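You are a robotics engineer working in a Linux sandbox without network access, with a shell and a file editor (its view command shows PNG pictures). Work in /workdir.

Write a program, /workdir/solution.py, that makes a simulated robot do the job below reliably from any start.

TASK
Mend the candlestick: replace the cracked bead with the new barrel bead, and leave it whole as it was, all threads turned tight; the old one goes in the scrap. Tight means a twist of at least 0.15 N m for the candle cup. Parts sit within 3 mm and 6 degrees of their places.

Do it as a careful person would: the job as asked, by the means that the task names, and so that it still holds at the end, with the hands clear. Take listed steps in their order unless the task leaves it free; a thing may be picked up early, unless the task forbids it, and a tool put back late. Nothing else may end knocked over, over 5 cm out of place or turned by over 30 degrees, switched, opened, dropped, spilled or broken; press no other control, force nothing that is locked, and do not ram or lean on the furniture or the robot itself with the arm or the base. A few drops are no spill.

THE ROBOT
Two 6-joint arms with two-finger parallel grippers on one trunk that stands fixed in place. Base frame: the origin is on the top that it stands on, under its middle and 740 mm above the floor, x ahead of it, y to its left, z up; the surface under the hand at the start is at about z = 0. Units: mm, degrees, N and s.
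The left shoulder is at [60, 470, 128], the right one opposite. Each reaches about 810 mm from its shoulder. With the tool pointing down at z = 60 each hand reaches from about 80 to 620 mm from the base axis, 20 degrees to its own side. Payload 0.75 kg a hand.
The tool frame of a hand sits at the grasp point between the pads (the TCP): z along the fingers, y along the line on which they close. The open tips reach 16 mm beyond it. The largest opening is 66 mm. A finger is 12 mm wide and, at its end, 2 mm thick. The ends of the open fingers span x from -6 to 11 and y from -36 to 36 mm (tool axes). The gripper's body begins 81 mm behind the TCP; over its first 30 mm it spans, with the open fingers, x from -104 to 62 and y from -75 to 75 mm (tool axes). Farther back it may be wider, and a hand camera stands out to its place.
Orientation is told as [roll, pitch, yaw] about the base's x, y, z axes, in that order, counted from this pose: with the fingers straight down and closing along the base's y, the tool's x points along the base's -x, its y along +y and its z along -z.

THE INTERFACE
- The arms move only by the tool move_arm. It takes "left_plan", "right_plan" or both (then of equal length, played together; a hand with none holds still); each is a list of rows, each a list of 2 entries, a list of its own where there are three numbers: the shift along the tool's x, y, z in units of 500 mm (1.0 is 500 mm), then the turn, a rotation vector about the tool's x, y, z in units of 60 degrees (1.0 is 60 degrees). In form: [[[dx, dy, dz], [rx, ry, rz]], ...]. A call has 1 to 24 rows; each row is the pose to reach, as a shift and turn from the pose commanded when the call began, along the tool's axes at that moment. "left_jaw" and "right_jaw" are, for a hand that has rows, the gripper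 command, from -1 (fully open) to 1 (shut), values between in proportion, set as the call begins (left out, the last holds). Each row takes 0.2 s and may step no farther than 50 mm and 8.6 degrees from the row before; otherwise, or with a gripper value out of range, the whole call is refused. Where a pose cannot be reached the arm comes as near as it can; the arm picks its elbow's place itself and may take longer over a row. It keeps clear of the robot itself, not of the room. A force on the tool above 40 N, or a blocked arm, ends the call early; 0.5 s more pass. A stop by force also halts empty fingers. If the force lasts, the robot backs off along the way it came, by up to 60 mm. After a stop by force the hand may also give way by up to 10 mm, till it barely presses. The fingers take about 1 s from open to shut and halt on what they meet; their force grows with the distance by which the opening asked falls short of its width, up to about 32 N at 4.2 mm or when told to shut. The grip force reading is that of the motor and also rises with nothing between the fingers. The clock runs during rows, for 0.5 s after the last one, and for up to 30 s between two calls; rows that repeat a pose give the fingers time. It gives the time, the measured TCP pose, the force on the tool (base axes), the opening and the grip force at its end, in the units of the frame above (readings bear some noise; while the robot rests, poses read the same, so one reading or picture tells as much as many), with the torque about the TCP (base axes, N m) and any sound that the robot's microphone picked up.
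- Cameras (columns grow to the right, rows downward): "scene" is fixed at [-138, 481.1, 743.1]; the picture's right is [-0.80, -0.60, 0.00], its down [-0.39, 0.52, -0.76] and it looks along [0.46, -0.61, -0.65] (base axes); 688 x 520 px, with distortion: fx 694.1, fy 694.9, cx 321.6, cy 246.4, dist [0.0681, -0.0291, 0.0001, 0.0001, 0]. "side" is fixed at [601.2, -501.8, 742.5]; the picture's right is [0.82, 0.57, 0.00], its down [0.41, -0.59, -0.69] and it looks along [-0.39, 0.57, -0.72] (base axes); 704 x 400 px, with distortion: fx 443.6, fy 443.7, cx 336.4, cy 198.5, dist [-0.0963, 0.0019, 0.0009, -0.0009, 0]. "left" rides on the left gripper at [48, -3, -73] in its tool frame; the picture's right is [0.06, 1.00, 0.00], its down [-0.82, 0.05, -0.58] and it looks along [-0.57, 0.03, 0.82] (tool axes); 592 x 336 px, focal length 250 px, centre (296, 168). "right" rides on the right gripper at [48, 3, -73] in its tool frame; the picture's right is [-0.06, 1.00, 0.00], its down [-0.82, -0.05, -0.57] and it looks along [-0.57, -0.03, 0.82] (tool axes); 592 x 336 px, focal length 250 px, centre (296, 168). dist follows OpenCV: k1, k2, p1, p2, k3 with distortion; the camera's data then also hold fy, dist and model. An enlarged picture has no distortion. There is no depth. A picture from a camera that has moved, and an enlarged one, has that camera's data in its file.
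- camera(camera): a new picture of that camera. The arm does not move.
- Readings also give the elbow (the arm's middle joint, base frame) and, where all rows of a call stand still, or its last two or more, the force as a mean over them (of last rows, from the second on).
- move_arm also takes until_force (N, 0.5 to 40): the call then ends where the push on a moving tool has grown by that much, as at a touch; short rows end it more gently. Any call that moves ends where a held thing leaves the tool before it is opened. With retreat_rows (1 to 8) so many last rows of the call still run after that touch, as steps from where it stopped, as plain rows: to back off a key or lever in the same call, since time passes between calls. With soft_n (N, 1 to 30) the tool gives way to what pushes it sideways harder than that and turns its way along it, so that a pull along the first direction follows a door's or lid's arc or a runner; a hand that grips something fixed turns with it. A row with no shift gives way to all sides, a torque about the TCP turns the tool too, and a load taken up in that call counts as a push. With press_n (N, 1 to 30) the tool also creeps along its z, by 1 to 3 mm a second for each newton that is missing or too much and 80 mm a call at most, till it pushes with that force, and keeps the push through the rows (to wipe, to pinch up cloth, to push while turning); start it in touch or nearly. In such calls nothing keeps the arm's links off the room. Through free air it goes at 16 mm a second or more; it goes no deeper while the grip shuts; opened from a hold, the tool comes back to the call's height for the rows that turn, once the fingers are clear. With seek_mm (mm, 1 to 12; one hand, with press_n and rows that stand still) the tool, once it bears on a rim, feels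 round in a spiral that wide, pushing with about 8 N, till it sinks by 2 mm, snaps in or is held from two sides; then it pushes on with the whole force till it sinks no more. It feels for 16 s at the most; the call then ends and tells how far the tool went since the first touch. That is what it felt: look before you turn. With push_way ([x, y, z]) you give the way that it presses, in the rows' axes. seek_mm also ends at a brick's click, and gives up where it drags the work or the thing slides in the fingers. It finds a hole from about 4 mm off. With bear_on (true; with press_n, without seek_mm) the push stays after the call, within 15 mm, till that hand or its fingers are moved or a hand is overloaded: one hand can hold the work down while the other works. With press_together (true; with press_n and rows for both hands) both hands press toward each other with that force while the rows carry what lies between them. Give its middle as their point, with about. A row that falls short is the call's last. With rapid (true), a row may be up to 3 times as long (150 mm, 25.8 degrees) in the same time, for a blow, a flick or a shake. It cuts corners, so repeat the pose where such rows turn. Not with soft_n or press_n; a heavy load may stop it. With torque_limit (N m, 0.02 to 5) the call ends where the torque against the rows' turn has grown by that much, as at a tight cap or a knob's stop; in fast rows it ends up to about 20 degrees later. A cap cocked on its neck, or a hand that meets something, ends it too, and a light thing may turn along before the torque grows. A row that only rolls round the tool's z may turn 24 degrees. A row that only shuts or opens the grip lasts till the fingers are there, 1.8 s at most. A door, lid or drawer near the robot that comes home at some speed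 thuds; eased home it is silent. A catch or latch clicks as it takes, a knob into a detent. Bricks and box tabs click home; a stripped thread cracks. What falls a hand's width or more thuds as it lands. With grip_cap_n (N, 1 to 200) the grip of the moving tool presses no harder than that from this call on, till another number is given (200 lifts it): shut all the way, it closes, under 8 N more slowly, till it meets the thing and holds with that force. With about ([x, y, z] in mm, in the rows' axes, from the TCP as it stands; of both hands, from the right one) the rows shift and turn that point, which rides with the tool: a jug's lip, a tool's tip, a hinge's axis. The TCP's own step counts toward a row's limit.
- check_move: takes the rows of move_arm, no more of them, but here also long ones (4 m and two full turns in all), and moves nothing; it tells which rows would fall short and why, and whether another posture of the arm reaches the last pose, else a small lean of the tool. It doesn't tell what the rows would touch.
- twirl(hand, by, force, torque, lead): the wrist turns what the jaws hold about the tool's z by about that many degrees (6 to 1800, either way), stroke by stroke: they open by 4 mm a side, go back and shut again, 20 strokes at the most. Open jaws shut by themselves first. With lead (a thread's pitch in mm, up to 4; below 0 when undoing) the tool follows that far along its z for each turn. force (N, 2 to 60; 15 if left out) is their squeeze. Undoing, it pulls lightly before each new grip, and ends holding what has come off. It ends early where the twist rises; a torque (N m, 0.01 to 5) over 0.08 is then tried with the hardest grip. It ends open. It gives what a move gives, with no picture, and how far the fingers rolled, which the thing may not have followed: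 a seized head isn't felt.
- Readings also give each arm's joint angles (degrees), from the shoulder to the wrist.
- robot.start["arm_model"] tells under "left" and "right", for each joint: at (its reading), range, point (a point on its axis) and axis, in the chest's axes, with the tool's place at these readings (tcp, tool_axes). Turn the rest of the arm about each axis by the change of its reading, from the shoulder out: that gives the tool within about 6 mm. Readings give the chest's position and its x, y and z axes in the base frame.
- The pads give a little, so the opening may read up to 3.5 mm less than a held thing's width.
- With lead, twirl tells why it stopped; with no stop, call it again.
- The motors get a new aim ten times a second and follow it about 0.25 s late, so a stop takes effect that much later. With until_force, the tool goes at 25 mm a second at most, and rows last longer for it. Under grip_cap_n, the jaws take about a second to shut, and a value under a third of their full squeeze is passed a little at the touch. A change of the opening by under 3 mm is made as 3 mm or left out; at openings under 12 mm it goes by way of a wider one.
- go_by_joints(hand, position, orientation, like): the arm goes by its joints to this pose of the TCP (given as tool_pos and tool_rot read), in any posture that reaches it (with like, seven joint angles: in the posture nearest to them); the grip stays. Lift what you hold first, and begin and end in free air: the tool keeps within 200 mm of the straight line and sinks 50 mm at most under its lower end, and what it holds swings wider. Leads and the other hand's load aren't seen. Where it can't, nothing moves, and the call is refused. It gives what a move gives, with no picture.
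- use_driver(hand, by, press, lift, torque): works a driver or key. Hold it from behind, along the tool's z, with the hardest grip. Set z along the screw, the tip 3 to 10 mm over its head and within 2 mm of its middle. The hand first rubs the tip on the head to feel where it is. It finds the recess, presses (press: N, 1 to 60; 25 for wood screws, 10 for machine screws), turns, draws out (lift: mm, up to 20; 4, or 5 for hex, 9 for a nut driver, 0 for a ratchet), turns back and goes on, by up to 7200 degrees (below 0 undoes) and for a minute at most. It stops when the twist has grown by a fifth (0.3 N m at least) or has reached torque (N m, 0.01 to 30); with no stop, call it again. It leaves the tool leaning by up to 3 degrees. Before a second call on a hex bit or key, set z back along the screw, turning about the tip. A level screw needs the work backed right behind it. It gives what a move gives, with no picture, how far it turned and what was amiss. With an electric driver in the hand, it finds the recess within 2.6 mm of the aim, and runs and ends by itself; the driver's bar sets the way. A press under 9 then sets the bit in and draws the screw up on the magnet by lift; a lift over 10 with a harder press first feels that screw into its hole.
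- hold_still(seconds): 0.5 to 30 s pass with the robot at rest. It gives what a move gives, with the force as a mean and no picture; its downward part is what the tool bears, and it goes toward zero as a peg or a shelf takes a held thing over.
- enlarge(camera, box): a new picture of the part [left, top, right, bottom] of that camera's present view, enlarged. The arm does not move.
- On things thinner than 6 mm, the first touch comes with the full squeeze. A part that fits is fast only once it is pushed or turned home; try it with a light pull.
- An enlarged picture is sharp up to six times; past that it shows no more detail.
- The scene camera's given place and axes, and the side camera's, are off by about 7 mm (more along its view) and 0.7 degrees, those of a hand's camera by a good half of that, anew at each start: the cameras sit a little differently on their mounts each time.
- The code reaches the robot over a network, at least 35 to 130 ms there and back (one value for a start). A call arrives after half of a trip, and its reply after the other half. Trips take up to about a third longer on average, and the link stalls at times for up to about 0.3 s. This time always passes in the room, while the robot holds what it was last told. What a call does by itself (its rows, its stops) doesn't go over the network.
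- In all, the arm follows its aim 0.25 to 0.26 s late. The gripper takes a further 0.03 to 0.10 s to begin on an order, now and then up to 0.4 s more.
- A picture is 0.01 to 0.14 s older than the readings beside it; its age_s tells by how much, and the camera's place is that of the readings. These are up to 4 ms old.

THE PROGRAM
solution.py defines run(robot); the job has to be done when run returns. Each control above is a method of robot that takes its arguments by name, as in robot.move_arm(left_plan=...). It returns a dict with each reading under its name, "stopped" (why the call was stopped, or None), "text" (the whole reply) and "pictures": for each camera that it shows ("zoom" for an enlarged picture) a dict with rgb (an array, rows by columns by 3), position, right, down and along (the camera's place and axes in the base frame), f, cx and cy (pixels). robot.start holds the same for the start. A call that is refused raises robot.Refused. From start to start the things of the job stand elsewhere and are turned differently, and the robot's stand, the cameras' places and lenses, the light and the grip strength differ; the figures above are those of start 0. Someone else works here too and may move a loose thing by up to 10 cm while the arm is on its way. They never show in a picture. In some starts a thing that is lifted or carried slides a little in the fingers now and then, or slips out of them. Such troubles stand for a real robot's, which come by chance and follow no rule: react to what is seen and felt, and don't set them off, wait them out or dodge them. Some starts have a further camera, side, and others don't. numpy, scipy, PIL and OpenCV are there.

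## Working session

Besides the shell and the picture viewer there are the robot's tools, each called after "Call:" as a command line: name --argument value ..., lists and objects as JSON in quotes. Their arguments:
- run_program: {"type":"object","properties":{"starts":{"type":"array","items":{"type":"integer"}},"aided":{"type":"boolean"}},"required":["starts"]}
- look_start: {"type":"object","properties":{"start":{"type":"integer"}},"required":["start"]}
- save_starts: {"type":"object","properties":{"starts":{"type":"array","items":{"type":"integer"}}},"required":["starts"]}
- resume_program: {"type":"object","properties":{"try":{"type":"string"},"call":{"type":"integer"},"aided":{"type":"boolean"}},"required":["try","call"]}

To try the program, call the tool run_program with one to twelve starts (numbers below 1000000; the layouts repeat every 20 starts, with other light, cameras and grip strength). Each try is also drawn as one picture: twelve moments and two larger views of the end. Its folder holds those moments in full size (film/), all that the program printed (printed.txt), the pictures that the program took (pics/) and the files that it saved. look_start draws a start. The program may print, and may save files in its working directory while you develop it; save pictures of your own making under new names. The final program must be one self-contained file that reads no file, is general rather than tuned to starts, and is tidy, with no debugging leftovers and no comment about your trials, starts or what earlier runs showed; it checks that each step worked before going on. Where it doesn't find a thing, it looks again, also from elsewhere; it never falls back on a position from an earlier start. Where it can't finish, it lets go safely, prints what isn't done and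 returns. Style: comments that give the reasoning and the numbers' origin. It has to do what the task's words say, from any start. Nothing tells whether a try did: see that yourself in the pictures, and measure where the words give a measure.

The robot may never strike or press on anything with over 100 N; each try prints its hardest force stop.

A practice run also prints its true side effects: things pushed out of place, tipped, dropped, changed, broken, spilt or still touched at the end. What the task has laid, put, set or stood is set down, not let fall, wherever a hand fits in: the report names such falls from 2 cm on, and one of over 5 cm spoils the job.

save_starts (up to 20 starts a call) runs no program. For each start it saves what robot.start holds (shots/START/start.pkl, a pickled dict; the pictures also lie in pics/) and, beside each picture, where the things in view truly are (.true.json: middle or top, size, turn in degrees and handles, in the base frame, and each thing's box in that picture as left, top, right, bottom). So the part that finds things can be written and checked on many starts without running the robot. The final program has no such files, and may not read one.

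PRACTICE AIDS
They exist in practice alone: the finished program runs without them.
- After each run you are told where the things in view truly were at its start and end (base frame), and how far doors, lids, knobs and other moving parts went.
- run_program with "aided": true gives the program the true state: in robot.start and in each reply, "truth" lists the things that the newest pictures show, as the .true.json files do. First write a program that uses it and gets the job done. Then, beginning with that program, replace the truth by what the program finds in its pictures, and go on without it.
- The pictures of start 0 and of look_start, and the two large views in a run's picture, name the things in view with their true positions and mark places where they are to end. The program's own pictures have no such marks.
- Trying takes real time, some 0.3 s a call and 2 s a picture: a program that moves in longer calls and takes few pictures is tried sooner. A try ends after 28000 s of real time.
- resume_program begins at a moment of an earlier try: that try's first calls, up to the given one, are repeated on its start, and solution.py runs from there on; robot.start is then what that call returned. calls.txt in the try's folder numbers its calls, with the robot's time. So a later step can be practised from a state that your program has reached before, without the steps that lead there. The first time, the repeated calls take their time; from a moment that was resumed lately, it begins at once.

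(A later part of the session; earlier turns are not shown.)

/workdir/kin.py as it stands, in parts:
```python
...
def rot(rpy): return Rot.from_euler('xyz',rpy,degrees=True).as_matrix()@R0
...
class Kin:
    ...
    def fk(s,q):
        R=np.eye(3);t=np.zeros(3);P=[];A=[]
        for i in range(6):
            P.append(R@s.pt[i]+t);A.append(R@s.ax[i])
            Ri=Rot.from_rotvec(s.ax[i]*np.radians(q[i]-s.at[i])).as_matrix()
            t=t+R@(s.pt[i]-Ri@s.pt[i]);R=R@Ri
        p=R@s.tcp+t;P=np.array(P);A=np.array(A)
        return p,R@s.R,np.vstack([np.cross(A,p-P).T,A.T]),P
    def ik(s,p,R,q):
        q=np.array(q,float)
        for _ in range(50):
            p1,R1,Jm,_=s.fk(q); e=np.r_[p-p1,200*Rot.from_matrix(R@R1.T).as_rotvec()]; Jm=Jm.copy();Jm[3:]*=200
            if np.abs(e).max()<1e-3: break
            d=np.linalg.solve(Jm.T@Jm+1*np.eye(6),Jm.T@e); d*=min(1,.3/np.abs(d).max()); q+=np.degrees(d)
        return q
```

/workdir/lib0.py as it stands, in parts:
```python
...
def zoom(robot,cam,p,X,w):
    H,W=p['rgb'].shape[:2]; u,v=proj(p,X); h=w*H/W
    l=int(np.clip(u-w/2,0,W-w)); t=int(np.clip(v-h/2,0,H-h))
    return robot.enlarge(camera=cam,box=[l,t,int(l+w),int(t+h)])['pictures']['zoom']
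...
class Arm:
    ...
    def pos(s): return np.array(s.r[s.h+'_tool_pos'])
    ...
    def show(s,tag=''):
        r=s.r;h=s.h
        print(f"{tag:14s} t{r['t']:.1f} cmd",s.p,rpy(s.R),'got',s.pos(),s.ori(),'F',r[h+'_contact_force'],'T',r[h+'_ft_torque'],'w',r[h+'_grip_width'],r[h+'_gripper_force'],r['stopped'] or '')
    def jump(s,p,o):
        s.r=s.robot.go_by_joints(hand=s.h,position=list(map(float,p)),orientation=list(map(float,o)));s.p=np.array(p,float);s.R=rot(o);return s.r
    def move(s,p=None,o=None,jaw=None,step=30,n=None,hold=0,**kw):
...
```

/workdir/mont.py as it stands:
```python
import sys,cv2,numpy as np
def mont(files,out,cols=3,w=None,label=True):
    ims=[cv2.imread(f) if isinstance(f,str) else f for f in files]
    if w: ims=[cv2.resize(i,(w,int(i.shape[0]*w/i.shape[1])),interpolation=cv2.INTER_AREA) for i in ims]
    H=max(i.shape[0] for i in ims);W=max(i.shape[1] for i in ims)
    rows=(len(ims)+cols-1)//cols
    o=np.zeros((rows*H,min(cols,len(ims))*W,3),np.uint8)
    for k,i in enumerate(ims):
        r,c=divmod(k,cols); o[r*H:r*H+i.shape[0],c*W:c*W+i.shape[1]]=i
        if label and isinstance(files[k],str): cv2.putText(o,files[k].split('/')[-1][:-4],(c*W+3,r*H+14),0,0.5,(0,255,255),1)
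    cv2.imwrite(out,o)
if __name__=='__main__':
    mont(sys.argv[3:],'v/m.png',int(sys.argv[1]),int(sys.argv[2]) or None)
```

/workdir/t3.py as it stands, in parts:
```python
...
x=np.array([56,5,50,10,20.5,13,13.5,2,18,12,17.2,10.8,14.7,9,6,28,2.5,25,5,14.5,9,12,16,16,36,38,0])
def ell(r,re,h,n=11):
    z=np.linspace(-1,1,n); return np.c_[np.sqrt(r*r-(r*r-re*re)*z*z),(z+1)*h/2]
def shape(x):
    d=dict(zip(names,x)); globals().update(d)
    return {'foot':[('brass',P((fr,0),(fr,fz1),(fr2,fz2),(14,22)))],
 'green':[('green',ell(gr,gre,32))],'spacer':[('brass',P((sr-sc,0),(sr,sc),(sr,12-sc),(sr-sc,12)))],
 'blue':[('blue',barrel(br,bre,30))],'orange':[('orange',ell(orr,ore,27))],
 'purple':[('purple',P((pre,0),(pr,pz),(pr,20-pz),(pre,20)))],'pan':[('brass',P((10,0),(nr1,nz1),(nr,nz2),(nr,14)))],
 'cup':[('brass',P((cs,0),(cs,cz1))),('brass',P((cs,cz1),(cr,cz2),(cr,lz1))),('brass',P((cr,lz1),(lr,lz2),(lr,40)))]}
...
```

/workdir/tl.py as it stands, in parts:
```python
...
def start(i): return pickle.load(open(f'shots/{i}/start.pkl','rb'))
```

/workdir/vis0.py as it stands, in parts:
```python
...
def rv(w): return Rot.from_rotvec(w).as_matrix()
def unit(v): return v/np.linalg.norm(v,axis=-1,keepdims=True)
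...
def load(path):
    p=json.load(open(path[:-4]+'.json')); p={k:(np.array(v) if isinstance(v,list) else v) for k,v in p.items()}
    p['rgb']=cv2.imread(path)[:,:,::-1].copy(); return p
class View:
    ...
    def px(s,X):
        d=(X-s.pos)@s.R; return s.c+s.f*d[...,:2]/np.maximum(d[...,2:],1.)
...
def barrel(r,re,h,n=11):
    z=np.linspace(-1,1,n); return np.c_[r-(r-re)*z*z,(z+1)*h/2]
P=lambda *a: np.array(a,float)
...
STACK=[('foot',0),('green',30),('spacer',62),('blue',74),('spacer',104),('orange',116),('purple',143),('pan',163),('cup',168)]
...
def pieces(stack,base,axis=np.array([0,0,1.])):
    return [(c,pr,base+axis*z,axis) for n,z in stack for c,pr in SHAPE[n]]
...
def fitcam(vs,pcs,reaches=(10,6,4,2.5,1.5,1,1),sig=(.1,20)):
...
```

```bash
cd /workdir; python3 - <<'E'
import re
s=open('vis0.py').read()
a=s.index("SHAPE={"); b=s.index("STACK=")
s=s[:a]+'''def ell(r,re,h,n=11):
    z=np.linspace(-1,1,n); return np.c_[np.sqrt(r*r-(r*r-re*re)*z*z),(z+1)*h/2]
SHAPE={'foot':[('brass',P((56.1,0),(56.1,7.4),(50.5,11.3),(14,22)))],
 'green':[('green',ell(20.2,12.9,32))],'spacer':[('brass',P((11.5,0),(13.35,1.8),(13.35,10.2),(11.5,12)))],
 'blue':[('blue',barrel(17.7,12.5,30))],'orange':[('orange',ell(17,10.4,27))],
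 'purple':[('purple',P((8.75,0),(14.5,6),(14.5,14),(8.75,20)))],'pan':[('brass',P((10,0),(24.9,2.9),(27.8,5.1),(27.8,14)))],
 'cup':[('brass',P((8.9,0),(8.9,11))),('brass',P((8.9,11),(14.4,15),(14.4,35.7))),('brass',P((14.4,35.7),(15.9,38.4),(15.9,40)))]}
'''+s[b:]
s=s.replace("    e=B-A@d\n","    e=B-A@d; fitcam.H=A.T@(A*w[:,None])\n")
open('vis0.py','w').write(s)
E
cat > t4.py <<'E'
from vis0 import *; import pickle,sys; from kin import *
res=pickle.load(open('fit005.pkl','rb')); out={}
for st in (0,3,9):
    m,T,log=pickle.load(open(f'runs/005_start{st}/log.pkl','rb')); T={t['name']:t for t in T}
    S=np.array(T['candle cup']['centre'])*[1,1,0]; B=np.array(T['barrel bead']['centre'])*[1,1,0]
    for k,(h,p,R,r0,r,pic) in enumerate(log):
        v=View(pic); Rc=v.R.copy(); pc=v.pos.copy(); v.R,v.pos=res[st,k][:2]
        fitcam([v],pieces(STACK,S),(2,1),sig=(.3,50))
        pcs=pieces(STACK,S)+pieces([('blue',0)],B)
        x,n,e,d=fitcam([v],pcs,(6,4,2,1.5,1.5),sig=(.3,50))
        out[st,k]=dict(h=h,R=v.R,pos=v.pos,H=fitcam.H,Rc=Rc,pc=pc,r0=r0,cp=p,cR=R,bead=11 in d)
pickle.dump(out,open('fit005b.pkl','wb'))
E
python3 t4.py
cat > t5.py <<'E'
from vis0 import *; import pickle,sys; from kin import *
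from scipy.optimize import least_squares
out=pickle.load(open('fit005b.pkl','rb'))
for st in (0,3,9):
  m=pickle.load(open(f'runs/005_start{st}/log.pkl','rb'))[0]
  for h in('left','right'):
    K=Kin(m[h]); D=[o for (s,k),o in out.items() if s==st and o['h']==h]
    o=D[0]; Rt=rot(o['r0'][h+'_tool_rot']); mR=np.mean([Rot.from_matrix(rot(o['r0'][h+'_tool_rot']).T@o['Rc']).as_matrix() for o in D],0); mR=Rot.from_matrix(mR).as_matrix(); mp=np.array([48,-3 if h=='left' else 3,-73.])
    for o in D:
        Rt=o['Rc']@mR.T; pt=o['pc']-Rt@mp; q=K.ik(pt,Rt,np.array(o['r0'][h+'_joint angles'])[J]); o['q']=q;o['Rt']=Rt
        p,R,Jm,Pj=K.fk(q); A=Jm[3:].T
        o['J']=np.vstack([A.T,np.cross(A,o['pc']-Pj).T])*np.pi/180
        cg=[(Pj[1]+Pj[2])/2,(Pj[2]+Pj[4])/2,Pj[4]+(p-Pj[4])*.4]; ms=[.8,.9,.9]; first=[1,2,5]
        o['tau']=np.array([sum(w*np.cross(c-Pj[j],[0,0,-9.8])@A[j]/1000 for c,w,f in zip(cg,ms,first) if f>=j) for j in range(6)])
        o['e']=q-K.ik(o['cp'],o['cR'],q)
        o['y']=np.r_[Rot.from_matrix(o['R']@o['Rc'].T).as_rotvec(),o['pos']-o['pc']]
        o['W']=np.linalg.cholesky(np.linalg.inv(np.linalg.inv(o['H']/3+1e-6*np.eye(6))+np.diag([np.radians(.1)**2]*3+[.3**2]*3))).T
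    def design(o,kind):
        Z=np.zeros((3,3)); cols=[o['J'],np.block([[o['Rt']*np.pi/180,Z],[Z,o['Rt']]])]; sg=[2]*6+[.5]*3+[3]*3
        if 'g' in kind: cols.append((o['J']*o['tau'])[:,1:5]); sg+=[.5,.5,2,2]
        if 'b' in kind: cols.append(np.block([[np.eye(3)*np.pi/180,Z],[np.cross(np.eye(3),o['pc']-K.pt[0]).T*np.pi/180,np.eye(3)]])); sg+=[.5]*3+[3]*3
        if 'e' in kind: cols.append(o['J']*(o['e']-np.mean([o['e'] for o in D],0))); sg+=[1]*6
        if 't' in kind: cols.append(np.block([[o['Rt']*np.pi/180],[np.cross(o['Rt'].T,-o['Rt']@-mp).T*np.pi/180]])); sg+=[3]*3
        return np.hstack(cols),np.array(sg)
    for kind in ('','g','gb','gt','gbte'):
        A=np.vstack([o['W']@design(o,kind)[0] for o in D]);y=np.concatenate([o['W']@o['y'] for o in D]);sg=design(D[0],kind)[1]
        x=np.linalg.solve(A.T@A+np.diag(1/sg**2),A.T@y); r=y-A@x
        print(st,h,kind,'rms %.2f'%r.std(),x if kind in('','gbte') else '')
    R=np.array([o['y']-design(o,kind)[0]@x for o in D if o['bead']]);R[:,:3]*=57.3; print('   resid',len(R),R.std(0))
E
python3 t5.py
```

```text
0 left  rms 0.56 [-0.04  0.43 -0.27 -0.59  0.45  0.58 -0.19 -0.51  0.   -4.97 -1.27  5.88]
0 left g rms 0.40 
0 left gb rms 0.33 
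0 left gt rms 0.40 
0 left gbte rms 0.30 [ 0.21  0.08  0.3  -0.61  0.58  0.21  0.02 -0.05  0.   -4.1  -0.5   4.65 -0.   -0.11 -0.19  0.17  0.1  -0.06 -0.01  2.95 -1.39 -1.63 -0.08  0.03  0.   -0.01 -0.01 -0.05 -0.14 -0.55 -0.47]
   resid 4 [0.08 0.16 0.12 0.75 0.64 0.49]
0 right  rms 0.53 [ 1.17  0.49 -0.21 -3.3  -0.36  0.77  0.38 -0.01  0.01  1.69  1.6  -2.37]
0 right g rms 0.51 
0 right gb rms 0.36 
0 right gt rms 0.51 
0 right gbte rms 0.35 [ 0.98  0.44  0.26 -3.28 -0.25  0.26  0.    0.01  0.02  2.11  0.08 -2.7  -0.01 -0.14  0.13  0.14 -0.26 -0.41  0.06 -0.82  1.09 -0.76 -0.03 -0.02 -0.    0.02 -0.05 -0.06 -0.03 -0.04  0.58]
   resid 11 [0.18 0.11 0.08 0.29 0.89 0.81]
3 left  rms 0.60 [ 0.9   0.16  0.32 -1.47 -2.14  1.71 -0.73 -0.07 -0.09  0.4  -0.8  -2.65]
3 left g rms 0.58 
3 left gb rms 0.46 
3 left gt rms 0.58 
3 left gbte rms 0.45 [ 0.56  0.24  0.52 -1.47 -2.04  0.55 -0.05 -0.06 -0.06  0.28  1.24 -3.    0.01 -0.1   0.2   0.17  0.24 -0.44 -0.04 -3.27 -1.3  -0.33 -0.03  0.02  0.01  0.02  0.03 -0.08 -0.23 -0.07 -1.24]
   resid 23 [0.11 0.09 0.51 1.39 1.22 0.47]
3 right  rms 0.71 [ 0.37 -0.08  0.34 -0.48 -1.09  1.42  0.1  -0.04 -0.02  8.24  5.36 -9.52]
3 right g rms 0.65 
3 right gb rms 0.47 
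3 right gt rms 0.65 
3 right gbte rms 0.45 [ 0.16  0.55  0.67 -0.36 -1.27  0.49 -0.15  0.07 -0.07  7.24  4.58 -8.04  0.   -0.12  0.39  0.32 -0.04 -0.7   0.01 -1.96 -0.89  2.43 -0.06 -0.01 -0.04 -0.02 -0.05  0.06 -0.11 -0.02  1.11]
   resid 25 [0.13 0.15 0.7  1.59 2.5  0.95]
9 left  rms 0.49 [ 0.58 -0.54  0.19 -0.74 -1.3   0.08  0.34  0.13  0.01  2.57 -0.62 -4.72]
9 left g rms 0.48 
9 left gb rms 0.33 
9 left gt rms 0.48 
9 left gbte rms 0.33 [ 0.46 -0.3   0.06 -0.79 -1.32 -0.05  0.05  0.    0.04  2.42 -1.75 -3.51 -0.02 -0.01  0.24  0.1  -0.08  0.61 -0.03 -1.54  1.17  2.39 -0.02  0.01  0.    0.05 -0.01  0.05 -0.13  0.03  0.11]
   resid 1 [0. 0. 0. 0. 0. 0.]
9 right  rms 1.13 [ 0.75  0.76 -0.69 -3.06  0.99 -0.62  0.56 -0.51 -0.07 -0.35  1.25  4.15]
9 right g rms 1.11 
9 right gb rms 1.08 
9 right gt rms 1.11 
9 right gbte rms 1.06 [ 0.73  0.37  0.09 -3.12  1.13 -0.19  0.01  0.03 -0.01 -0.08  0.01  1.92  0.   -0.15 -0.69 -0.15 -0.08 -0.08  0.05  1.    2.31 -2.53 -0.01 -0.05 -0.06  0.1  -0.1   0.28  0.44 -0.5  -0.43]
   resid 17 [0.1  0.1  1.1  4.37 1.17 0.64]
```

```bash
cd /workdir; cat > e.py <<'E'
def run(robot):
    L=Arm(robot,'left');Rr=Arm(robot,'right')
    L.jump([200,250,260],[0,0,0]); Rr.jump([170,-150,150],[0,0,20])
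    log=[]
    for jaw in (-1,0,1):
        Rr.move(jaw=jaw,hold=5); L.move(jaw=jaw,hold=5); Rr.show(); L.show()
        for h,a in (('right',Rr),('left',L)):
            p=robot.enlarge(camera=h,box=[166,60,426,208])['pictures']['zoom']; log.append((h,a.r[h+'_grip_width'],p))
    pickle.dump(log,open('log.pkl','wb'))
    Rr.move(jaw=0,hold=5); L.move(jaw=-1,hold=5)
    L.jump([190,-10,190],[0,-45,-90]); L.show()
    p=robot.camera(camera='left')['pictures']['left']
    zoom(robot,'left',p,Rr.pos()+[0,0,20],300)
    Rr.move(o=[0,0,90])
    p=robot.camera(camera='left')['pictures']['left']
    zoom(robot,'left',p,Rr.pos()+[0,0,20],300)
E
cat lib0.py kin.py e.py > solution.py
```

```text
(no output)
```

Call:
run_program --starts '[0]' --aided true

```text
start 0: the program ran to its end; ended at 27 s after 22 calls; force stops 0; side effects: none; picture: runs/006_start0/film.png
truly, at the start (base frame, mm): green ball bead middle [305.0, -40.0, 46.0], turned -90.0 degrees; brass spacer middle [305.0, -40.0, 68.0], turned -90.0 degrees; barrel bead middle [264.0, 175.0, 15.0], turned -21.0 degrees; brass spacer middle [305.0, -40.0, 110.0], turned -90.0 degrees; orange ball bead middle [305.0, -40.0, 129.0], turned -90.0 degrees; purple cone bead middle [305.0, -40.0, 153.0], turned -90.0 degrees; drip pan middle [305.0, -40.0, 170.0], turned -90.0 degrees; candle cup middle [305.0, -40.0, 188.0], turned -90.0 degrees; cracked bead middle [305.0, -40.0, 89.0], turned -90.0 degrees; scrap top [365.0, 160.0, 4.0], turned -90.0 degrees; candlestick foot middle [305.0, -40.0, 88.0], turned -90.0 degrees; scrap tray middle [365.0, 160.0, 11.0], turned -90.0 degrees; bead board middle [300.0, -255.0, 3.0], turned -90.0 degrees; leaflet middle [547.0, -82.0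, 133.0], turned -89.0 degrees; square stone middle [253.0, 502.0, 13.0], turned -101.0 degrees; oval stone middle [193.0, 502.0, 14.0], turned -112.0 degrees
truly, at the end (base frame, mm): green ball bead middle [305.0, -40.0, 46.0], turned -90.0 degrees; brass spacer middle [305.0, -40.0, 68.0], turned -90.0 degrees; barrel bead middle [264.0, 175.0, 15.0], turned -21.0 degrees; brass spacer middle [305.0, -40.0, 110.0], turned -90.0 degrees; orange ball bead middle [305.0, -40.0, 129.0], turned -90.0 degrees; purple cone bead middle [305.0, -40.0, 153.0], turned -90.0 degrees; drip pan middle [305.0, -40.0, 170.0], turned -90.0 degrees; candle cup middle [305.0, -40.0, 188.0], turned -90.0 degrees; cracked bead middle [305.0, -40.0, 89.0], turned -90.0 degrees; scrap top [365.0, 160.0, 4.0], turned -90.0 degrees; candlestick foot middle [305.0, -40.0, 88.0], turned -90.0 degrees; bead board middle [300.0, -255.0, 3.0], turned -90.0 degrees; scrap tray middle [365.0, 160.0, 11.0], turned -90.0 degrees; leaflet middle [547.0, -82.0, 133.0], turned -89.0 degrees
               t5.3 cmd [ 170. -150.  150.] [ 0.  0. 20.] got [ 171.  -151.3  142.3] [-0.9  0.9 19.6] F [1.6, 5.5, -0.3] T [-0.06, 0.0, -0.03] w 66.1 0.0 
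               t7.2 cmd [200. 250. 260.] [0. 0. 0.] got [201.6 249.5 255.2] [0.9 0.6 0. ] F [3.5, -3.2, 2.2] T [0.03, 0.02, -0.05] w 66.1 0.0 
               t9.8 cmd [ 170. -150.  150.] [ 0.  0. 20.] got [ 170.8 -152.4  142.2] [-1.2  1.  19.6] F [0.6, 0.6, -2.0] T [0.02, 0.04, -0.09] w 32.9 0.1 
               t12.0 cmd [200. 250. 260.] [0. 0. 0.] got [201.2 249.7 255. ] [0.9 0.6 0. ] F [2.6, -2.9, 0.6] T [-0.07, -0.02, -0.08] w 32.9 0.1 
               t14.5 cmd [ 170. -150.  150.] [ 0.  0. 20.] got [ 170.5 -151.8  141.6] [-0.9  0.8 19.7] F [1.4, 2.8, -1.2] T [-0.02, 0.02, -0.07] w 0.0 24.9 
               t16.8 cmd [200. 250. 260.] [0. 0. 0.] got [200.8 250.4 255.1] [0.9 0.6 0. ] F [1.0, -0.6, 0.4] T [-0.06, -0.05, -0.06] w 0.0 24.6 
               t24.1 cmd [190. -10. 190.] [ -0. -45. -90.] got [192.1  -7.9 185.3] [ -0.9 -44.2 -89.1] F [1.1, 0.5, 2.2] T [0.11, 0.04, 0.0] w 66.1 0.0
```

```bash
cd /workdir; python3 mont.py 3 0 $(ls runs/006_start0/pics/*.png | grep -v /000_)
```

```text
(no output)
```

View /workdir/v/m.png

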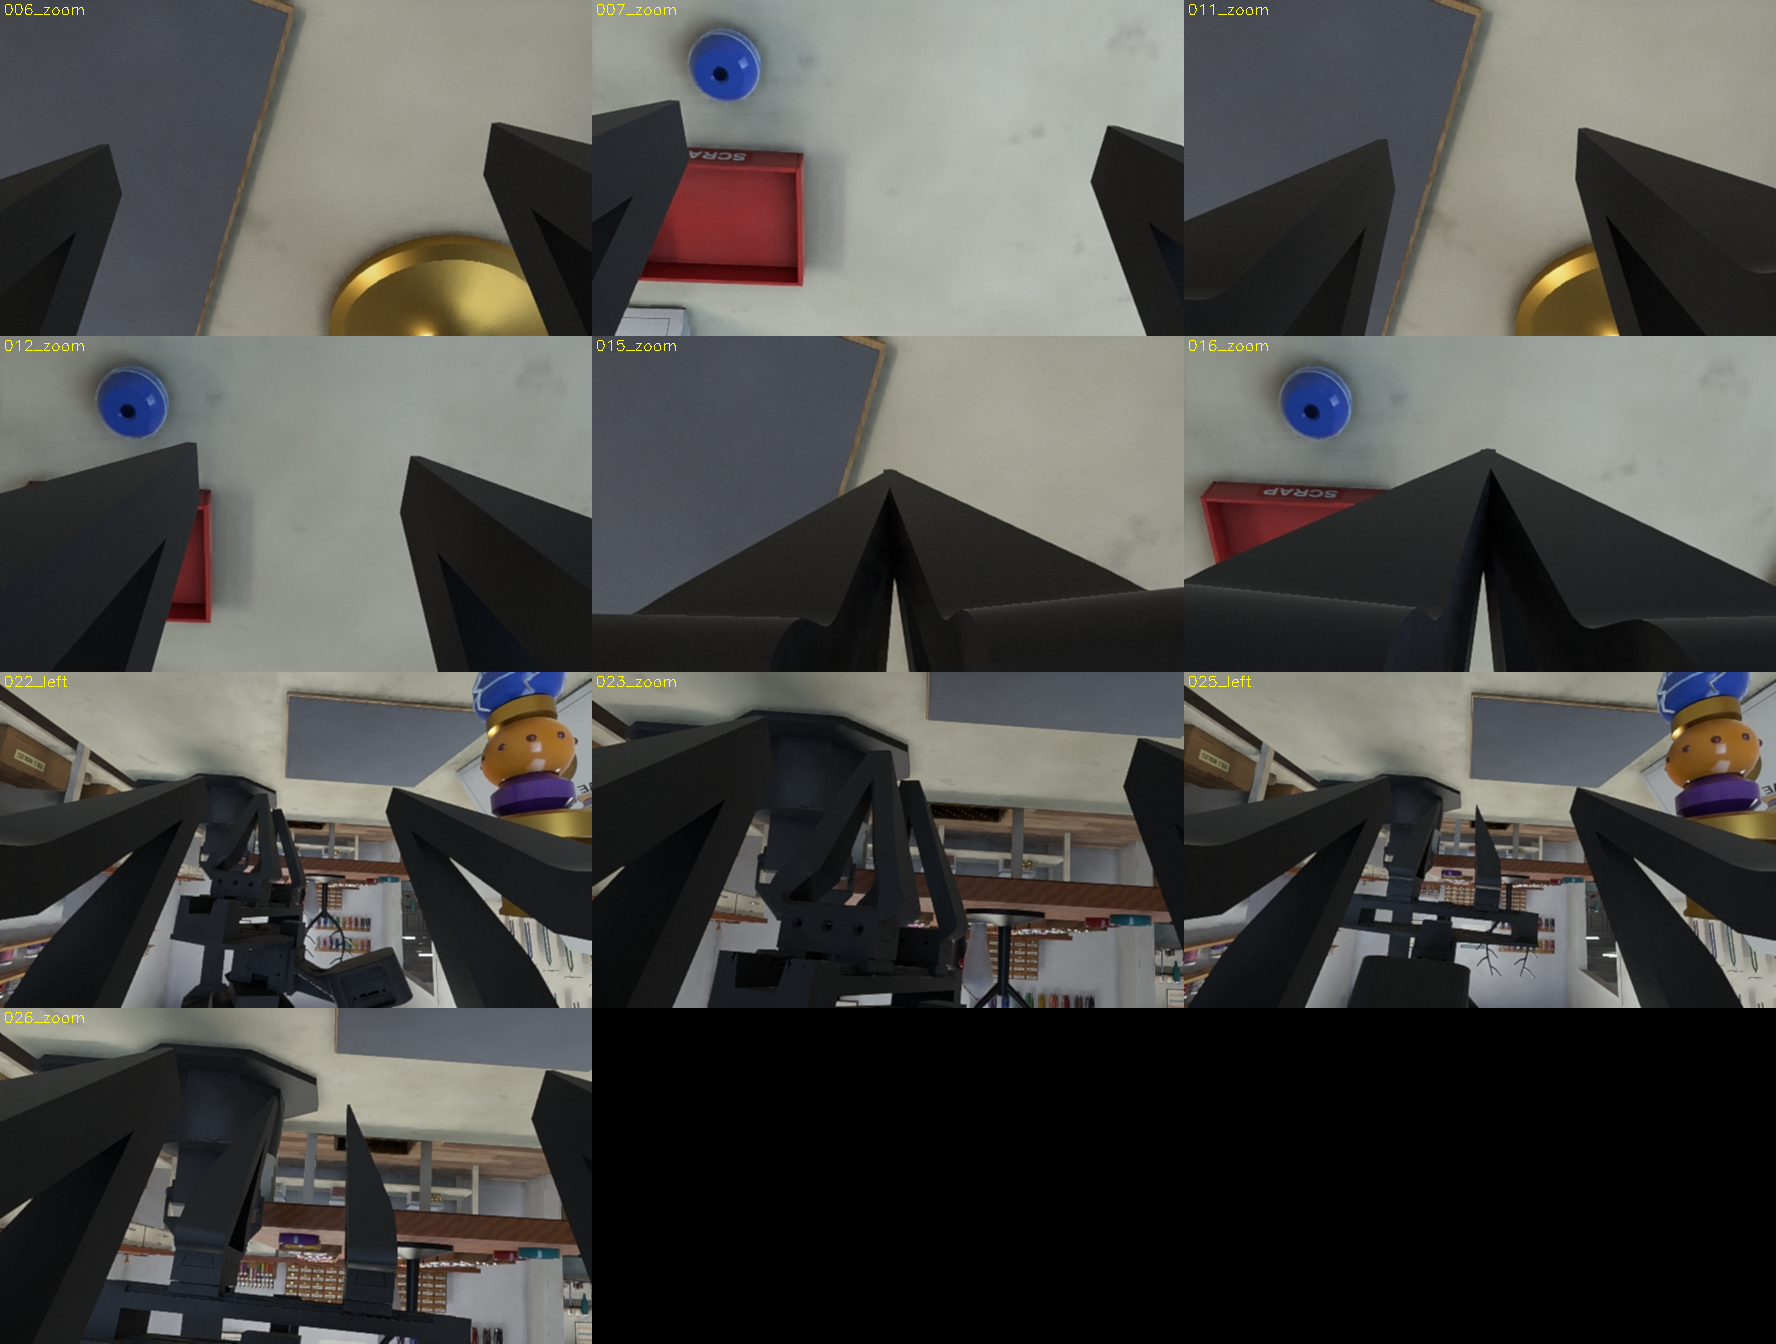

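```bash
cd /workdir; cat > t6.py <<'E'
from vis0 import *; import pickle; from kin import *
from scipy.optimize import least_squares
log=pickle.load(open('runs/006_start0/log.pkl','rb'))
s=pickle.load(open('shots/0/start.pkl','rb'))
MR={}
for h in('left','right'):
    Rt=Rot.from_matrix(np.array(s['arm_model'][h]['tool_axes']).T).as_matrix(); v=View(s['pictures'][h]); MR[h]=Rt.T@v.R; print(h,MR[h].T.round(4),Rt.T@(v.pos-s[h+'_tool_pos']))
obs={'right':[(66.1,-1,(107,145),(121.5,195),(100,145),(0,180),(74,335)),(32.9,-1,(202,140),(210.5,188),(195,140),(0,219),(176,335)),(66.1,1,(493,123),(484,175),(501,123),(591,145),(549,335)),(32.9,1,(396,128),(391.5,180),(404,128),(591,188),(433,335))],
'left':[(66.1,-1,(87,101),(95.5,156),(78,100),(0,126),(22,335)),(32.9,-1,(196,107),(199,162),(187,106),(0,157),(152,335)),(66.1,1,(517,126),(499,182),(525,126),(591,147),(555,335)),(32.9,1,(412,121),(401,177),(420,121),(591,185),(438,335))]}
for h,k in(('right',0),('left',1)):
    v=View(log[k][2]); v.R=MR[h]; v.pos=np.array([48,3 if h=='right' else -3,-73.])
    for c in (2,3,4):
        def f(x): return np.concatenate([v.px(np.array([x[0],x[1]+o[1]*(o[0]/2+x[3]),x[2]]))-o[c] for o in obs[h]])
        r=least_squares(f,[0,0,16,0]); print(h,c,r.x,np.abs(r.fun).max().round(1))
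E
python3 t6.py
```

```text
left [[ 0.06  1.   -0.  ]
 [-0.82  0.05 -0.57]
 [-0.57  0.04  0.82]] [ 47.99  -1.68 -73.49]
right [[-0.06  1.   -0.  ]
 [-0.82 -0.05 -0.57]
 [-0.57 -0.03  0.82]] [ 47.38   3.91 -73.16]
right 2 [ 7.52  1.03 18.2   0.34] 0.7
right 3 [-2.34  0.94 18.09  0.09] 1.3
right 4 [ 7.51  1.1  18.21  1.63] 0.4
left 2 [14.38  0.48 10.58  0.32] 1.0
left 3 [ 4.81  0.39 10.5   0.21] 2.2
left 4 [14.44  0.43 10.63  1.64] 1.0
```

```bash
cd /workdir; cat >> t6.py <<'E'
print()
for h,k,off in(('right',0,np.array([10-7.5,-1,16-18.2])),('left',1,np.array([10-14.4,-.45,16-10.6]))):
    v=View(log[k][2]); v.R=MR[h]; v.pos=np.array([48,3 if h=='right' else -3,-73.])+off
    def on(uv,y): d=v.ray(uv); return v.pos+d*(y-v.pos[1])/d[1]
    for o in obs[h]: print(h,o[0],o[1],'far edge',on(o[6],o[1]*(o[0]/2+.2)))
    # outer edge as a line from the tip corner, by two openings
    def f(x):
        r=[]
        for o in obs[h]:
            a=v.px(np.array([10,o[1]*(o[0]/2+1.6),16]));b=v.px(np.array([x[0],o[1]*(o[0]/2+x[1]),0.])); n=unit(b-a); r.append((np.array(o[5])-a)@[n[1],-n[0]])
        return r
    r=least_squares(f,[12,5]);print('outer at z=0',r.x,r.fun)
    if h=='right': print('apex',on((76,233),-33.2),on((532,209),33.2),'near edge',on((0,218),-33.2),on((591,177),33.2), 'hole far',on((48,335),-33.2),'hole near',on((0,308),-33.2))
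print(MR)
E
python3 t6.py | tail -22;  python3 -c "
import pickle,numpy as np
from scipy.spatial.transform import Rotation as Rot
from kin import rot
np.set_printoptions(precision=4,suppress=True)
for h in('left','right'):
  A=[];B=[]
  for i in range(20):
    s=pickle.load(open(f'shots/{i}/start.pkl','rb'));Rt=rot(s[h+'_tool_rot']);p=s['pictures'][h]
    A.append(Rt.T@np.array([p['right'],p['down'],p['along']]).T);B.append(np.r_[Rt.T@(p['position']-s[h+'_tool_pos']),p['f'],p['rgb'].shape[:2]])
  print(h,np.mean(A,0).T,np.std(A,0).max(),np.mean(B,0),np.std(B,0))
"
```

```text
right 3 [-2.34  0.94 18.09  0.09] 1.3
right 4 [ 7.51  1.1  18.21  1.63] 0.4
left 2 [14.38  0.48 10.58  0.32] 1.0
left 3 [ 4.81  0.39 10.5   0.21] 2.2
left 4 [14.44  0.43 10.63  1.64] 1.0

right 66.1 -1 far edge [ -4.96 -33.25 -15.79]
right 32.9 -1 far edge [ -0.51 -16.65 -21.4 ]
right 66.1 1 far edge [ -5.84  33.25 -18.98]
right 32.9 1 far edge [ -1.98  16.65 -21.94]
outer at z=0 [13.22  8.85] [ 0.28 -1.61 -0.83 -1.19]
apex [  5.81 -33.2   -5.47] [ 6.31 33.2  -5.95] near edge [ 18.42 -33.2  -21.23] [ 18.43  33.2  -18.91] hole far [  0.62 -33.2  -21.55] hole near [ 10.7  -33.2  -27.71]
left 66.1 -1 far edge [ -6.08 -33.25 -18.17]
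left 32.9 -1 far edge [ -1.5  -16.65 -21.87]
left 66.1 1 far edge [ -6.    33.25 -14.13]
left 32.9 1 far edge [ -3.49  16.65 -17.74]
outer at z=0 [ 4.94 33.14] [5.99 0.34 3.8  1.58]
{'left': array([[ 0.06, -0.82, -0.57],
       [ 1.  ,  0.05,  0.04],
       [-0.  , -0.57,  0.82]]), 'right': array([[-0.06, -0.82, -0.57],
       [ 1.  , -0.05, -0.03],
       [-0.  , -0.57,  0.82]])}
left [[ 0.0598  0.9982  0.0002]
 [-0.8166  0.049  -0.5751]
 [-0.574   0.0342  0.8181]] 0.0011741842010440746 [ 47.5934  -2.8522 -73.323  249.8    336.     592.    ] [0.8018 0.799  0.5916 0.     0.     0.    ]
right [[-0.06    0.9982  0.0004]
 [-0.8165 -0.0489 -0.5752]
 [-0.5742 -0.0348  0.818 ]] 0.001126479925678294 [ 47.8308   2.8553 -72.9609 249.8    336.     592.    ] [0.6887 0.5995 0.2783 0.     0.     0.    ]
```

```bash
cd /workdir; cat > t7.py <<'E'
from vis0 import *; import pickle; from kin import *
for st in (0,3,9):
    m,T,log=pickle.load(open(f'runs/005_start{st}/log.pkl','rb'))
    for H in('left','right'):
        K=Kin(m[H]);A=[];B=[];C=[];E=[]
        for h,p,R,r0,r,pic in log:
            if h!=H: continue
            v=View(pic);Rt=rot(r0[h+'_tool_rot']);pt=np.array(r0[h+'_tool_pos']);q=np.array(r0[h+'_joint angles'])[J];p1,R1=K.fk(q)[:2]
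            A.append(Rt.T@(v.pos-pt));B.append(np.r_[pt-p1,Rot.from_matrix(Rt@R1.T).as_rotvec(degrees=True)]);C.append(R1.T@(v.pos-p1))
        print(st,H,np.mean(A,0),np.std(A,0),'| tool-fk',np.mean(B,0),np.std(B,0),'| cam-fk',np.mean(C,0),np.std(C,0))
E
python3 t7.py
```

```text
0 left [ 48.54  -2.39 -74.11] [0.5  0.62 0.39] | tool-fk [-0.07  0.03 -0.1   0.01 -0.   -0.02] [0.19 0.22 0.33 0.06 0.05 0.05] | cam-fk [ 48.62  -2.43 -74.07] [0.57 0.58 0.43]
0 right [ 47.09   2.8  -72.82] [0.57 0.65 0.76] | tool-fk [-0.09 -0.04  0.05 -0.01  0.01 -0.  ] [0.23 0.21 0.29 0.06 0.05 0.06] | cam-fk [ 47.15   2.89 -72.91] [0.64 0.67 0.73]
3 left [ 47.93  -3.76 -73.65] [0.42 0.36 0.36] | tool-fk [ 0.02  0.03  0.17  0.01 -0.    0.  ] [0.24 0.19 0.31 0.05 0.04 0.04] | cam-fk [ 47.86  -3.73 -73.81] [0.48 0.41 0.4 ]
3 right [ 47.28   3.49 -72.22] [0.51 0.43 0.4 ] | tool-fk [ 0.03 -0.17  0.12  0.    0.01 -0.02] [0.21 0.25 0.25 0.05 0.03 0.05] | cam-fk [ 47.3    3.4  -72.35] [0.47 0.44 0.4 ]
9 left [ 47.81  -3.65 -73.59] [0.44 0.41 0.34] | tool-fk [-0.06 -0.01  0.07 -0.01 -0.   -0.02] [0.25 0.24 0.3  0.06 0.05 0.04] | cam-fk [ 47.85  -3.67 -73.7 ] [0.5  0.36 0.36]
9 right [ 47.75   3.49 -73.06] [0.41 0.31 0.39] | tool-fk [-0.07  0.03  0.1   0.01 -0.01 -0.  ] [0.22 0.18 0.27 0.05 0.04 0.04] | cam-fk [ 47.75   3.53 -73.13] [0.5  0.33 0.37]
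```

```bash
cd /workdir; cat > t5b.py <<'E'
from vis0 import *; import pickle,sys; from kin import *
out=pickle.load(open('fit005b.pkl','rb'))
for st in (0,3,9):
  m,T,_=pickle.load(open(f'runs/005_start{st}/log.pkl','rb')); S=np.array([t for t in T if t['name']=='candle cup'][0]['centre'])*[1,1,0]
  for h in('left','right'):
   for src in('cam','tool','joint','mean'):
    K=Kin(m[h]); D=[o for (s,k),o in out.items() if s==st and o['h']==h]
    mR=np.mean([Rot.from_matrix(rot(o['r0'][h+'_tool_rot']).T@o['Rc']).as_matrix() for o in D],0); mR=Rot.from_matrix(mR).as_matrix(); mp=np.array([48,-3 if h=='left' else 3,-73.])
    for o in D:
        q0=np.array(o['r0'][h+'_joint angles'])[J]
        Rt=o['Rc']@mR.T; pt=o['pc']-Rt@mp; qa=K.ik(pt,Rt,q0); qb=K.ik(np.array(o['r0'][h+'_tool_pos']),rot(o['r0'][h+'_tool_rot']),q0)
        q={'cam':qa,'tool':qb,'joint':q0,'mean':(qa+qb+q0)/3}[src]
        p,Rt,Jm,Pj=K.fk(q); A=Jm[3:].T; pc=p+Rt@mp;Rc=Rt@mR; o['Rt']=Rt;o['pn']=pc
        o['J']=np.vstack([A.T,np.cross(A,pc-Pj).T])*np.pi/180
        cg=[(Pj[1]+Pj[2])/2,(Pj[2]+Pj[4])/2,Pj[4]+(p-Pj[4])*.4]; ms=[.8,.9,.9]; first=[1,2,5]
        o['tau']=np.array([sum(w*np.cross(c-Pj[j],[0,0,-9.8])@A[j]/1000 for c,w,f in zip(cg,ms,first) if f>=j) for j in range(6)])
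        # remove the turn about the stick
        w=Rot.from_matrix(o['R']@Rc.T).as_rotvec(); Z=rv([0,0,-w[2]]); R=Z@o['R'];pos=S+Z@(o['pos']-S)
        o['y']=np.r_[Rot.from_matrix(R@Rc.T).as_rotvec(),pos-pc]
        c=S+[0,0,120]-pc; u=unit(c*[1,1,0]); l=np.cross([0,0,1],u); up=np.cross(unit(c),l)
        rows=[np.r_[u,0,0,0]*57.3/.1,np.r_[l,0,0,0]*57.3/.15]+[np.r_[np.cross(c,d),d]/s for d,s in((l,.3),(up,.3),(unit(c),.7))]
        o['W']=np.array(rows)
    def design(o):
        Z=np.zeros((3,3)); cols=[o['J'],np.block([[o['Rt']*np.pi/180,Z],[Z,o['Rt']]])]; sg=[2]*6+[.5]*3+[3]*3
        cols.append((o['J']*o['tau'])[:,1:5]); sg+=[.3,.3,1,1]
        cols.append(np.block([[np.eye(3)*np.pi/180,Z],[np.cross(np.eye(3),o['pn']-K.pt[0]).T*np.pi/180,np.eye(3)]])); sg+=[.5]*3+[3]*3
        return np.hstack(cols),np.array(sg)
    A=np.vstack([o['W']@design(o)[0] for o in D]);y=np.concatenate([o['W']@o['y'] for o in D]);sg=design(D[0])[1]
    x=np.linalg.solve(A.T@A+np.diag(1/sg**2),A.T@y); r=(y-A@x).reshape(-1,5)*[.1,.15,.3,.3,.7]
    print(st,h,src,r.std(0),x if src=='tool' else '')
E
python3 t5b.py
```

```text
0 left cam [0.04 0.18 0.18 0.24 0.73] 
0 left tool [0.06 0.22 0.33 0.47 0.85] [-0.01 -0.11  0.37 -0.63  0.58  0.7  -0.11 -0.44 -0.03 -3.53 -0.36  3.31  0.02 -0.07 -0.67 -0.24 -0.12 -0.2   0.    1.35 -2.82 -3.82]
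0 left joint [0.08 0.22 0.37 0.52 0.92] 
0 left mean [0.05 0.2  0.22 0.35 0.8 ] 
0 right cam [0.05 0.15 0.19 0.18 0.74] 
0 right tool [0.08 0.19 0.37 0.47 1.05] [ 1.2   0.01  0.28 -3.35 -0.33  0.73  0.04  0.05  0.07  2.66 -0.85 -4.75  0.03 -0.05 -0.84 -0.31 -0.09 -0.38  0.07  1.57  3.39 -3.16]
0 right joint [0.08 0.18 0.43 0.48 1.05] 
0 right mean [0.06 0.16 0.28 0.31 0.92] 
3 left cam [0.04 0.13 0.25 0.23 0.6 ] 
3 left tool [0.05 0.13 0.33 0.24 0.71] [ 0.93  0.24  1.31 -1.55 -2.12  1.62 -0.21  0.13 -0.13 -0.07  1.33 -2.95  0.02 -0.24 -0.2  -0.06 -0.17 -0.61 -0.06 -0.17 -0.09 -1.25]
3 left joint [0.05 0.14 0.36 0.35 0.71] 
3 left mean [0.03 0.12 0.24 0.21 0.65] 
3 right cam [0.04 0.15 0.21 0.28 0.65] 
3 right tool [0.08 0.18 0.28 0.29 0.72] [  0.35   0.36   0.14  -0.42  -1.03   1.54  -0.29   0.15   0.01   7.08   4.2  -11.29   0.    -0.01  -0.77  -0.54  -0.06  -0.68   0.02  -0.38  -0.34  -3.09]
3 right joint [0.08 0.17 0.3  0.48 0.77] 
3 right mean [0.06 0.16 0.2  0.28 0.7 ] 
9 left cam [0.05 0.13 0.21 0.19 0.6 ] 
9 left tool [0.05 0.15 0.25 0.27 0.61] [ 0.63 -0.65  0.39 -0.88 -1.12 -0.23 -0.01  0.18  0.04  2.2  -1.33 -5.53  0.01 -0.11 -0.    0.11 -0.17  0.61 -0.04 -0.25  0.24 -1.07]
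9 left joint [0.06 0.15 0.25 0.44 0.58] 
9 left mean [0.04 0.13 0.14 0.25 0.57] 
9 right cam [0.04 0.1  0.17 0.24 0.55] 
9 right tool [0.05 0.1  0.22 0.29 0.72] [ 0.8   0.15  0.03 -3.19  1.21 -0.68  0.21 -0.5  -0.04  0.6  -0.26  1.49  0.01 -0.1  -0.42 -0.35 -0.25 -0.16  0.05  1.9   3.37 -2.94]
9 right joint [0.05 0.09 0.37 0.4  0.69] 
9 right mean [0.03 0.08 0.19 0.22 0.63] 
```

```bash
cd /workdir; cat > t8.py <<'E'
from vis0 import *; import pickle; from kin import *
def tau(K,q):
    p,Rt,Jm,Pj=K.fk(q);A=Jm[3:].T
    return np.array([[np.cross(c-Pj[j],[0,0,-1])@A[j]/300*(f>=j) for c,f in((Pj[2],1),(Pj[4],2),(p,4))] for j in range(6)])
data=[]
for st in (0,3,9):
    m,T,log=pickle.load(open(f'runs/005_start{st}/log.pkl','rb'))
    for H in('left','right'):
        data.append((st,H,Kin(m[H]),[(p,R,r0) for h,p,R,r0,r,pic in log if h==H]))
m,log=pickle.load(open('runs/004_start0/log.pkl','rb')); data.append(('fine','right',Kin(m['right']),[l[1:] for l in log]))
ALL=[]
for st,h,K,L in data:
    E=[];D=[];T=[];qp=None
    for p,R,r in L:
        q=K.ik(np.array(r[h+'_tool_pos']),rot(r[h+'_tool_rot']),np.array(r[h+'_joint angles'])[J]);qc=K.ik(p,R,q)
        if qp is not None: E.append(q-qc);D.append(np.where(abs(q-qp)>.2,np.sign(q-qp),0));T.append(tau(K,q))
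        qp=q
    E,D,T=map(np.array,(E,D,T)); s=''; ALL.append((E,D,T))
    for j in range(6):
        k=D[:,j]!=0; t=T[k,j]@[.3,.7,.7]; A=np.c_[t,-D[k,j]]; x=np.linalg.solve(A.T@A+1e-3*np.eye(2),A.T@E[k,j]); s+=f' | {x[0]:.2f} b{x[1]:.2f} e{(E[k,j]-A@x).std():.2f}'
    print(st,h,s)
E,D,T=[np.concatenate(a) for a in zip(*ALL)]
for j in range(6):
    k=D[:,j]!=0; A=np.c_[T[k,j],-D[k,j],np.ones(k.sum())]; x=np.linalg.solve(A.T@A+1e-2*np.eye(5),A.T@E[k,j]); print(j,x,(E[k,j]-A@x).std())
E
python3 t8.py
```

```text
0 left  | 0.00 b0.24 e0.10 | 0.39 b0.74 e0.24 | 0.45 b0.91 e0.41 | 1.64 b0.35 e0.21 | 0.77 b0.43 e0.36 | 0.00 b0.43 e0.25
0 right  | 0.00 b0.24 e0.18 | 0.41 b0.60 e0.23 | 0.40 b0.70 e0.26 | 1.26 b0.20 e0.22 | 0.15 b0.41 e0.23 | 0.00 b0.14 e0.28
3 left  | 0.00 b0.19 e0.13 | 0.42 b0.79 e0.19 | 0.43 b0.83 e0.30 | 1.45 b0.27 e0.20 | 0.97 b0.43 e0.25 | 0.00 b0.20 e0.21
3 right  | 0.00 b0.22 e0.22 | 0.39 b0.59 e0.15 | 0.43 b0.70 e0.25 | 1.63 b0.30 e0.21 | -0.59 b0.34 e0.18 | 0.00 b0.24 e0.38
9 left  | 0.00 b0.25 e0.10 | 0.41 b0.80 e0.17 | 0.50 b0.86 e0.29 | 1.26 b0.26 e0.17 | 0.15 b0.38 e0.25 | 0.00 b0.27 e0.23
9 right  | 0.00 b0.36 e0.14 | 0.39 b0.48 e0.26 | 0.43 b0.63 e0.17 | 0.70 b0.28 e0.25 | 0.17 b0.32 e0.18 | 0.00 b0.25 e0.31
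fine right  | 0.00 b0.30 e0.13 | 0.46 b0.46 e0.13 | 0.28 b0.44 e0.19 | 1.48 b0.19 e0.18 | 1.36 b0.18 e0.15 | 0.00 b0.31 e0.26
0 [0.   0.   0.   0.27 0.03] 0.15706261116651027
1 [ 1.54 -1.43  0.63  0.59  1.23] 0.2304666973969334
2 [ 0.    2.42 -0.69  0.62 -0.91] 0.3067694012707264
3 [ 0.    0.    0.98  0.26 -0.01] 0.2235773417033106
4 [ 0.    0.    1.02  0.3  -0.11] 0.25929039901007117
5 [0.   0.   0.   0.31 0.05] 0.29255846744629505
```

```bash
cd /workdir; cat >> t8.py <<'E'
print()
for j in range(6):
    k=D[:,j]!=0; t=T[k,j]@[.3,.7,.7]; A=np.c_[t,-D[k,j],-D[k,j]*abs(t)]; x=np.linalg.solve(A.T@A+1e-2*np.eye(3),A.T@E[k,j]); print(j,x,(E[k,j]-A@x).std(),t.min(),t.max())
E
python3 t8.py | tail -6; sed -n '/^class Kin/,$p' kin.py | head -5; python3 - <<'E'
import pickle,numpy as np
for i in (0,2,16):
    s=pickle.load(open(f'/workdir/shots/{i}/start.pkl','rb'));m=s['arm_model']['right'];P=np.array(m['point']);print(np.linalg.norm(np.diff(P,axis=0),axis=1),np.linalg.norm(P[5]-P[3]),np.linalg.norm(P[5]-m['tcp']),s['chest position'],s['chest axes'])
E
```

```text
0 [0.   0.26 0.  ] 0.1571681620671394 0.0 0.0
1 [0.44 0.01 0.34] 0.200939112834615 0.7075568021346669 2.853449693933058
2 [ 0.38  2.46 -1.18] 0.32054859974051947 1.2535380118560089 1.6406059365620593
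3 [1.29 0.19 0.9 ] 0.21286719549038452 -0.2421447630986285 0.2483005342711189
4 [ 0.99  0.41 -0.68] 0.2582212753670648 -0.06547175135209853 0.26134720753043084
5 [0.   0.27 0.  ] 0.29370609592828234 0.0 0.0
class Kin:
    def __init__(s,m,chest=(0,0,127.9)):
        s.at=np.array(m['at'])[J]; s.pt=np.array(m['point'])[J]+chest; s.ax=np.array(m['axis'])[J]; s.ax/=np.linalg.norm(s.ax,axis=1)[:,None]
        s.tcp=np.array(m['tcp'])+chest; s.R=Rot.from_matrix(np.array(m['tool_axes']).T).as_matrix(); s.rng=np.array(m['range'])[J]
    def fk(s,q):
[ 48.           0.         305.85169609 200.07163717  99.9361296
 104.72354081] 300.0077498998984 199.74391104611925 [-0.0, -0.1, 127.8] [[1.0, 0.0, 0.0], [0.0, 1.0, 0.0], [0.0, 0.0, 1.0]]
[ 48.           0.         305.87392828 199.98019902 100.0660282
 104.81264237] 300.04621310724787 199.72213197339946 [-0.1, -0.0, 128.0] [[1.0, 0.0, 0.0], [0.0, 1.0, 0.0], [0.0, 0.0, 1.0]]
[ 48.           0.         305.89893756 200.03339721  99.94728611
 104.81497985] 299.98063270818 199.7270887986905 [0.1, 0.1, 128.0] [[1.0, 0.0, 0.0], [0.0, 1.0, 0.0], [0.0, 0.0, 1.0]]
```

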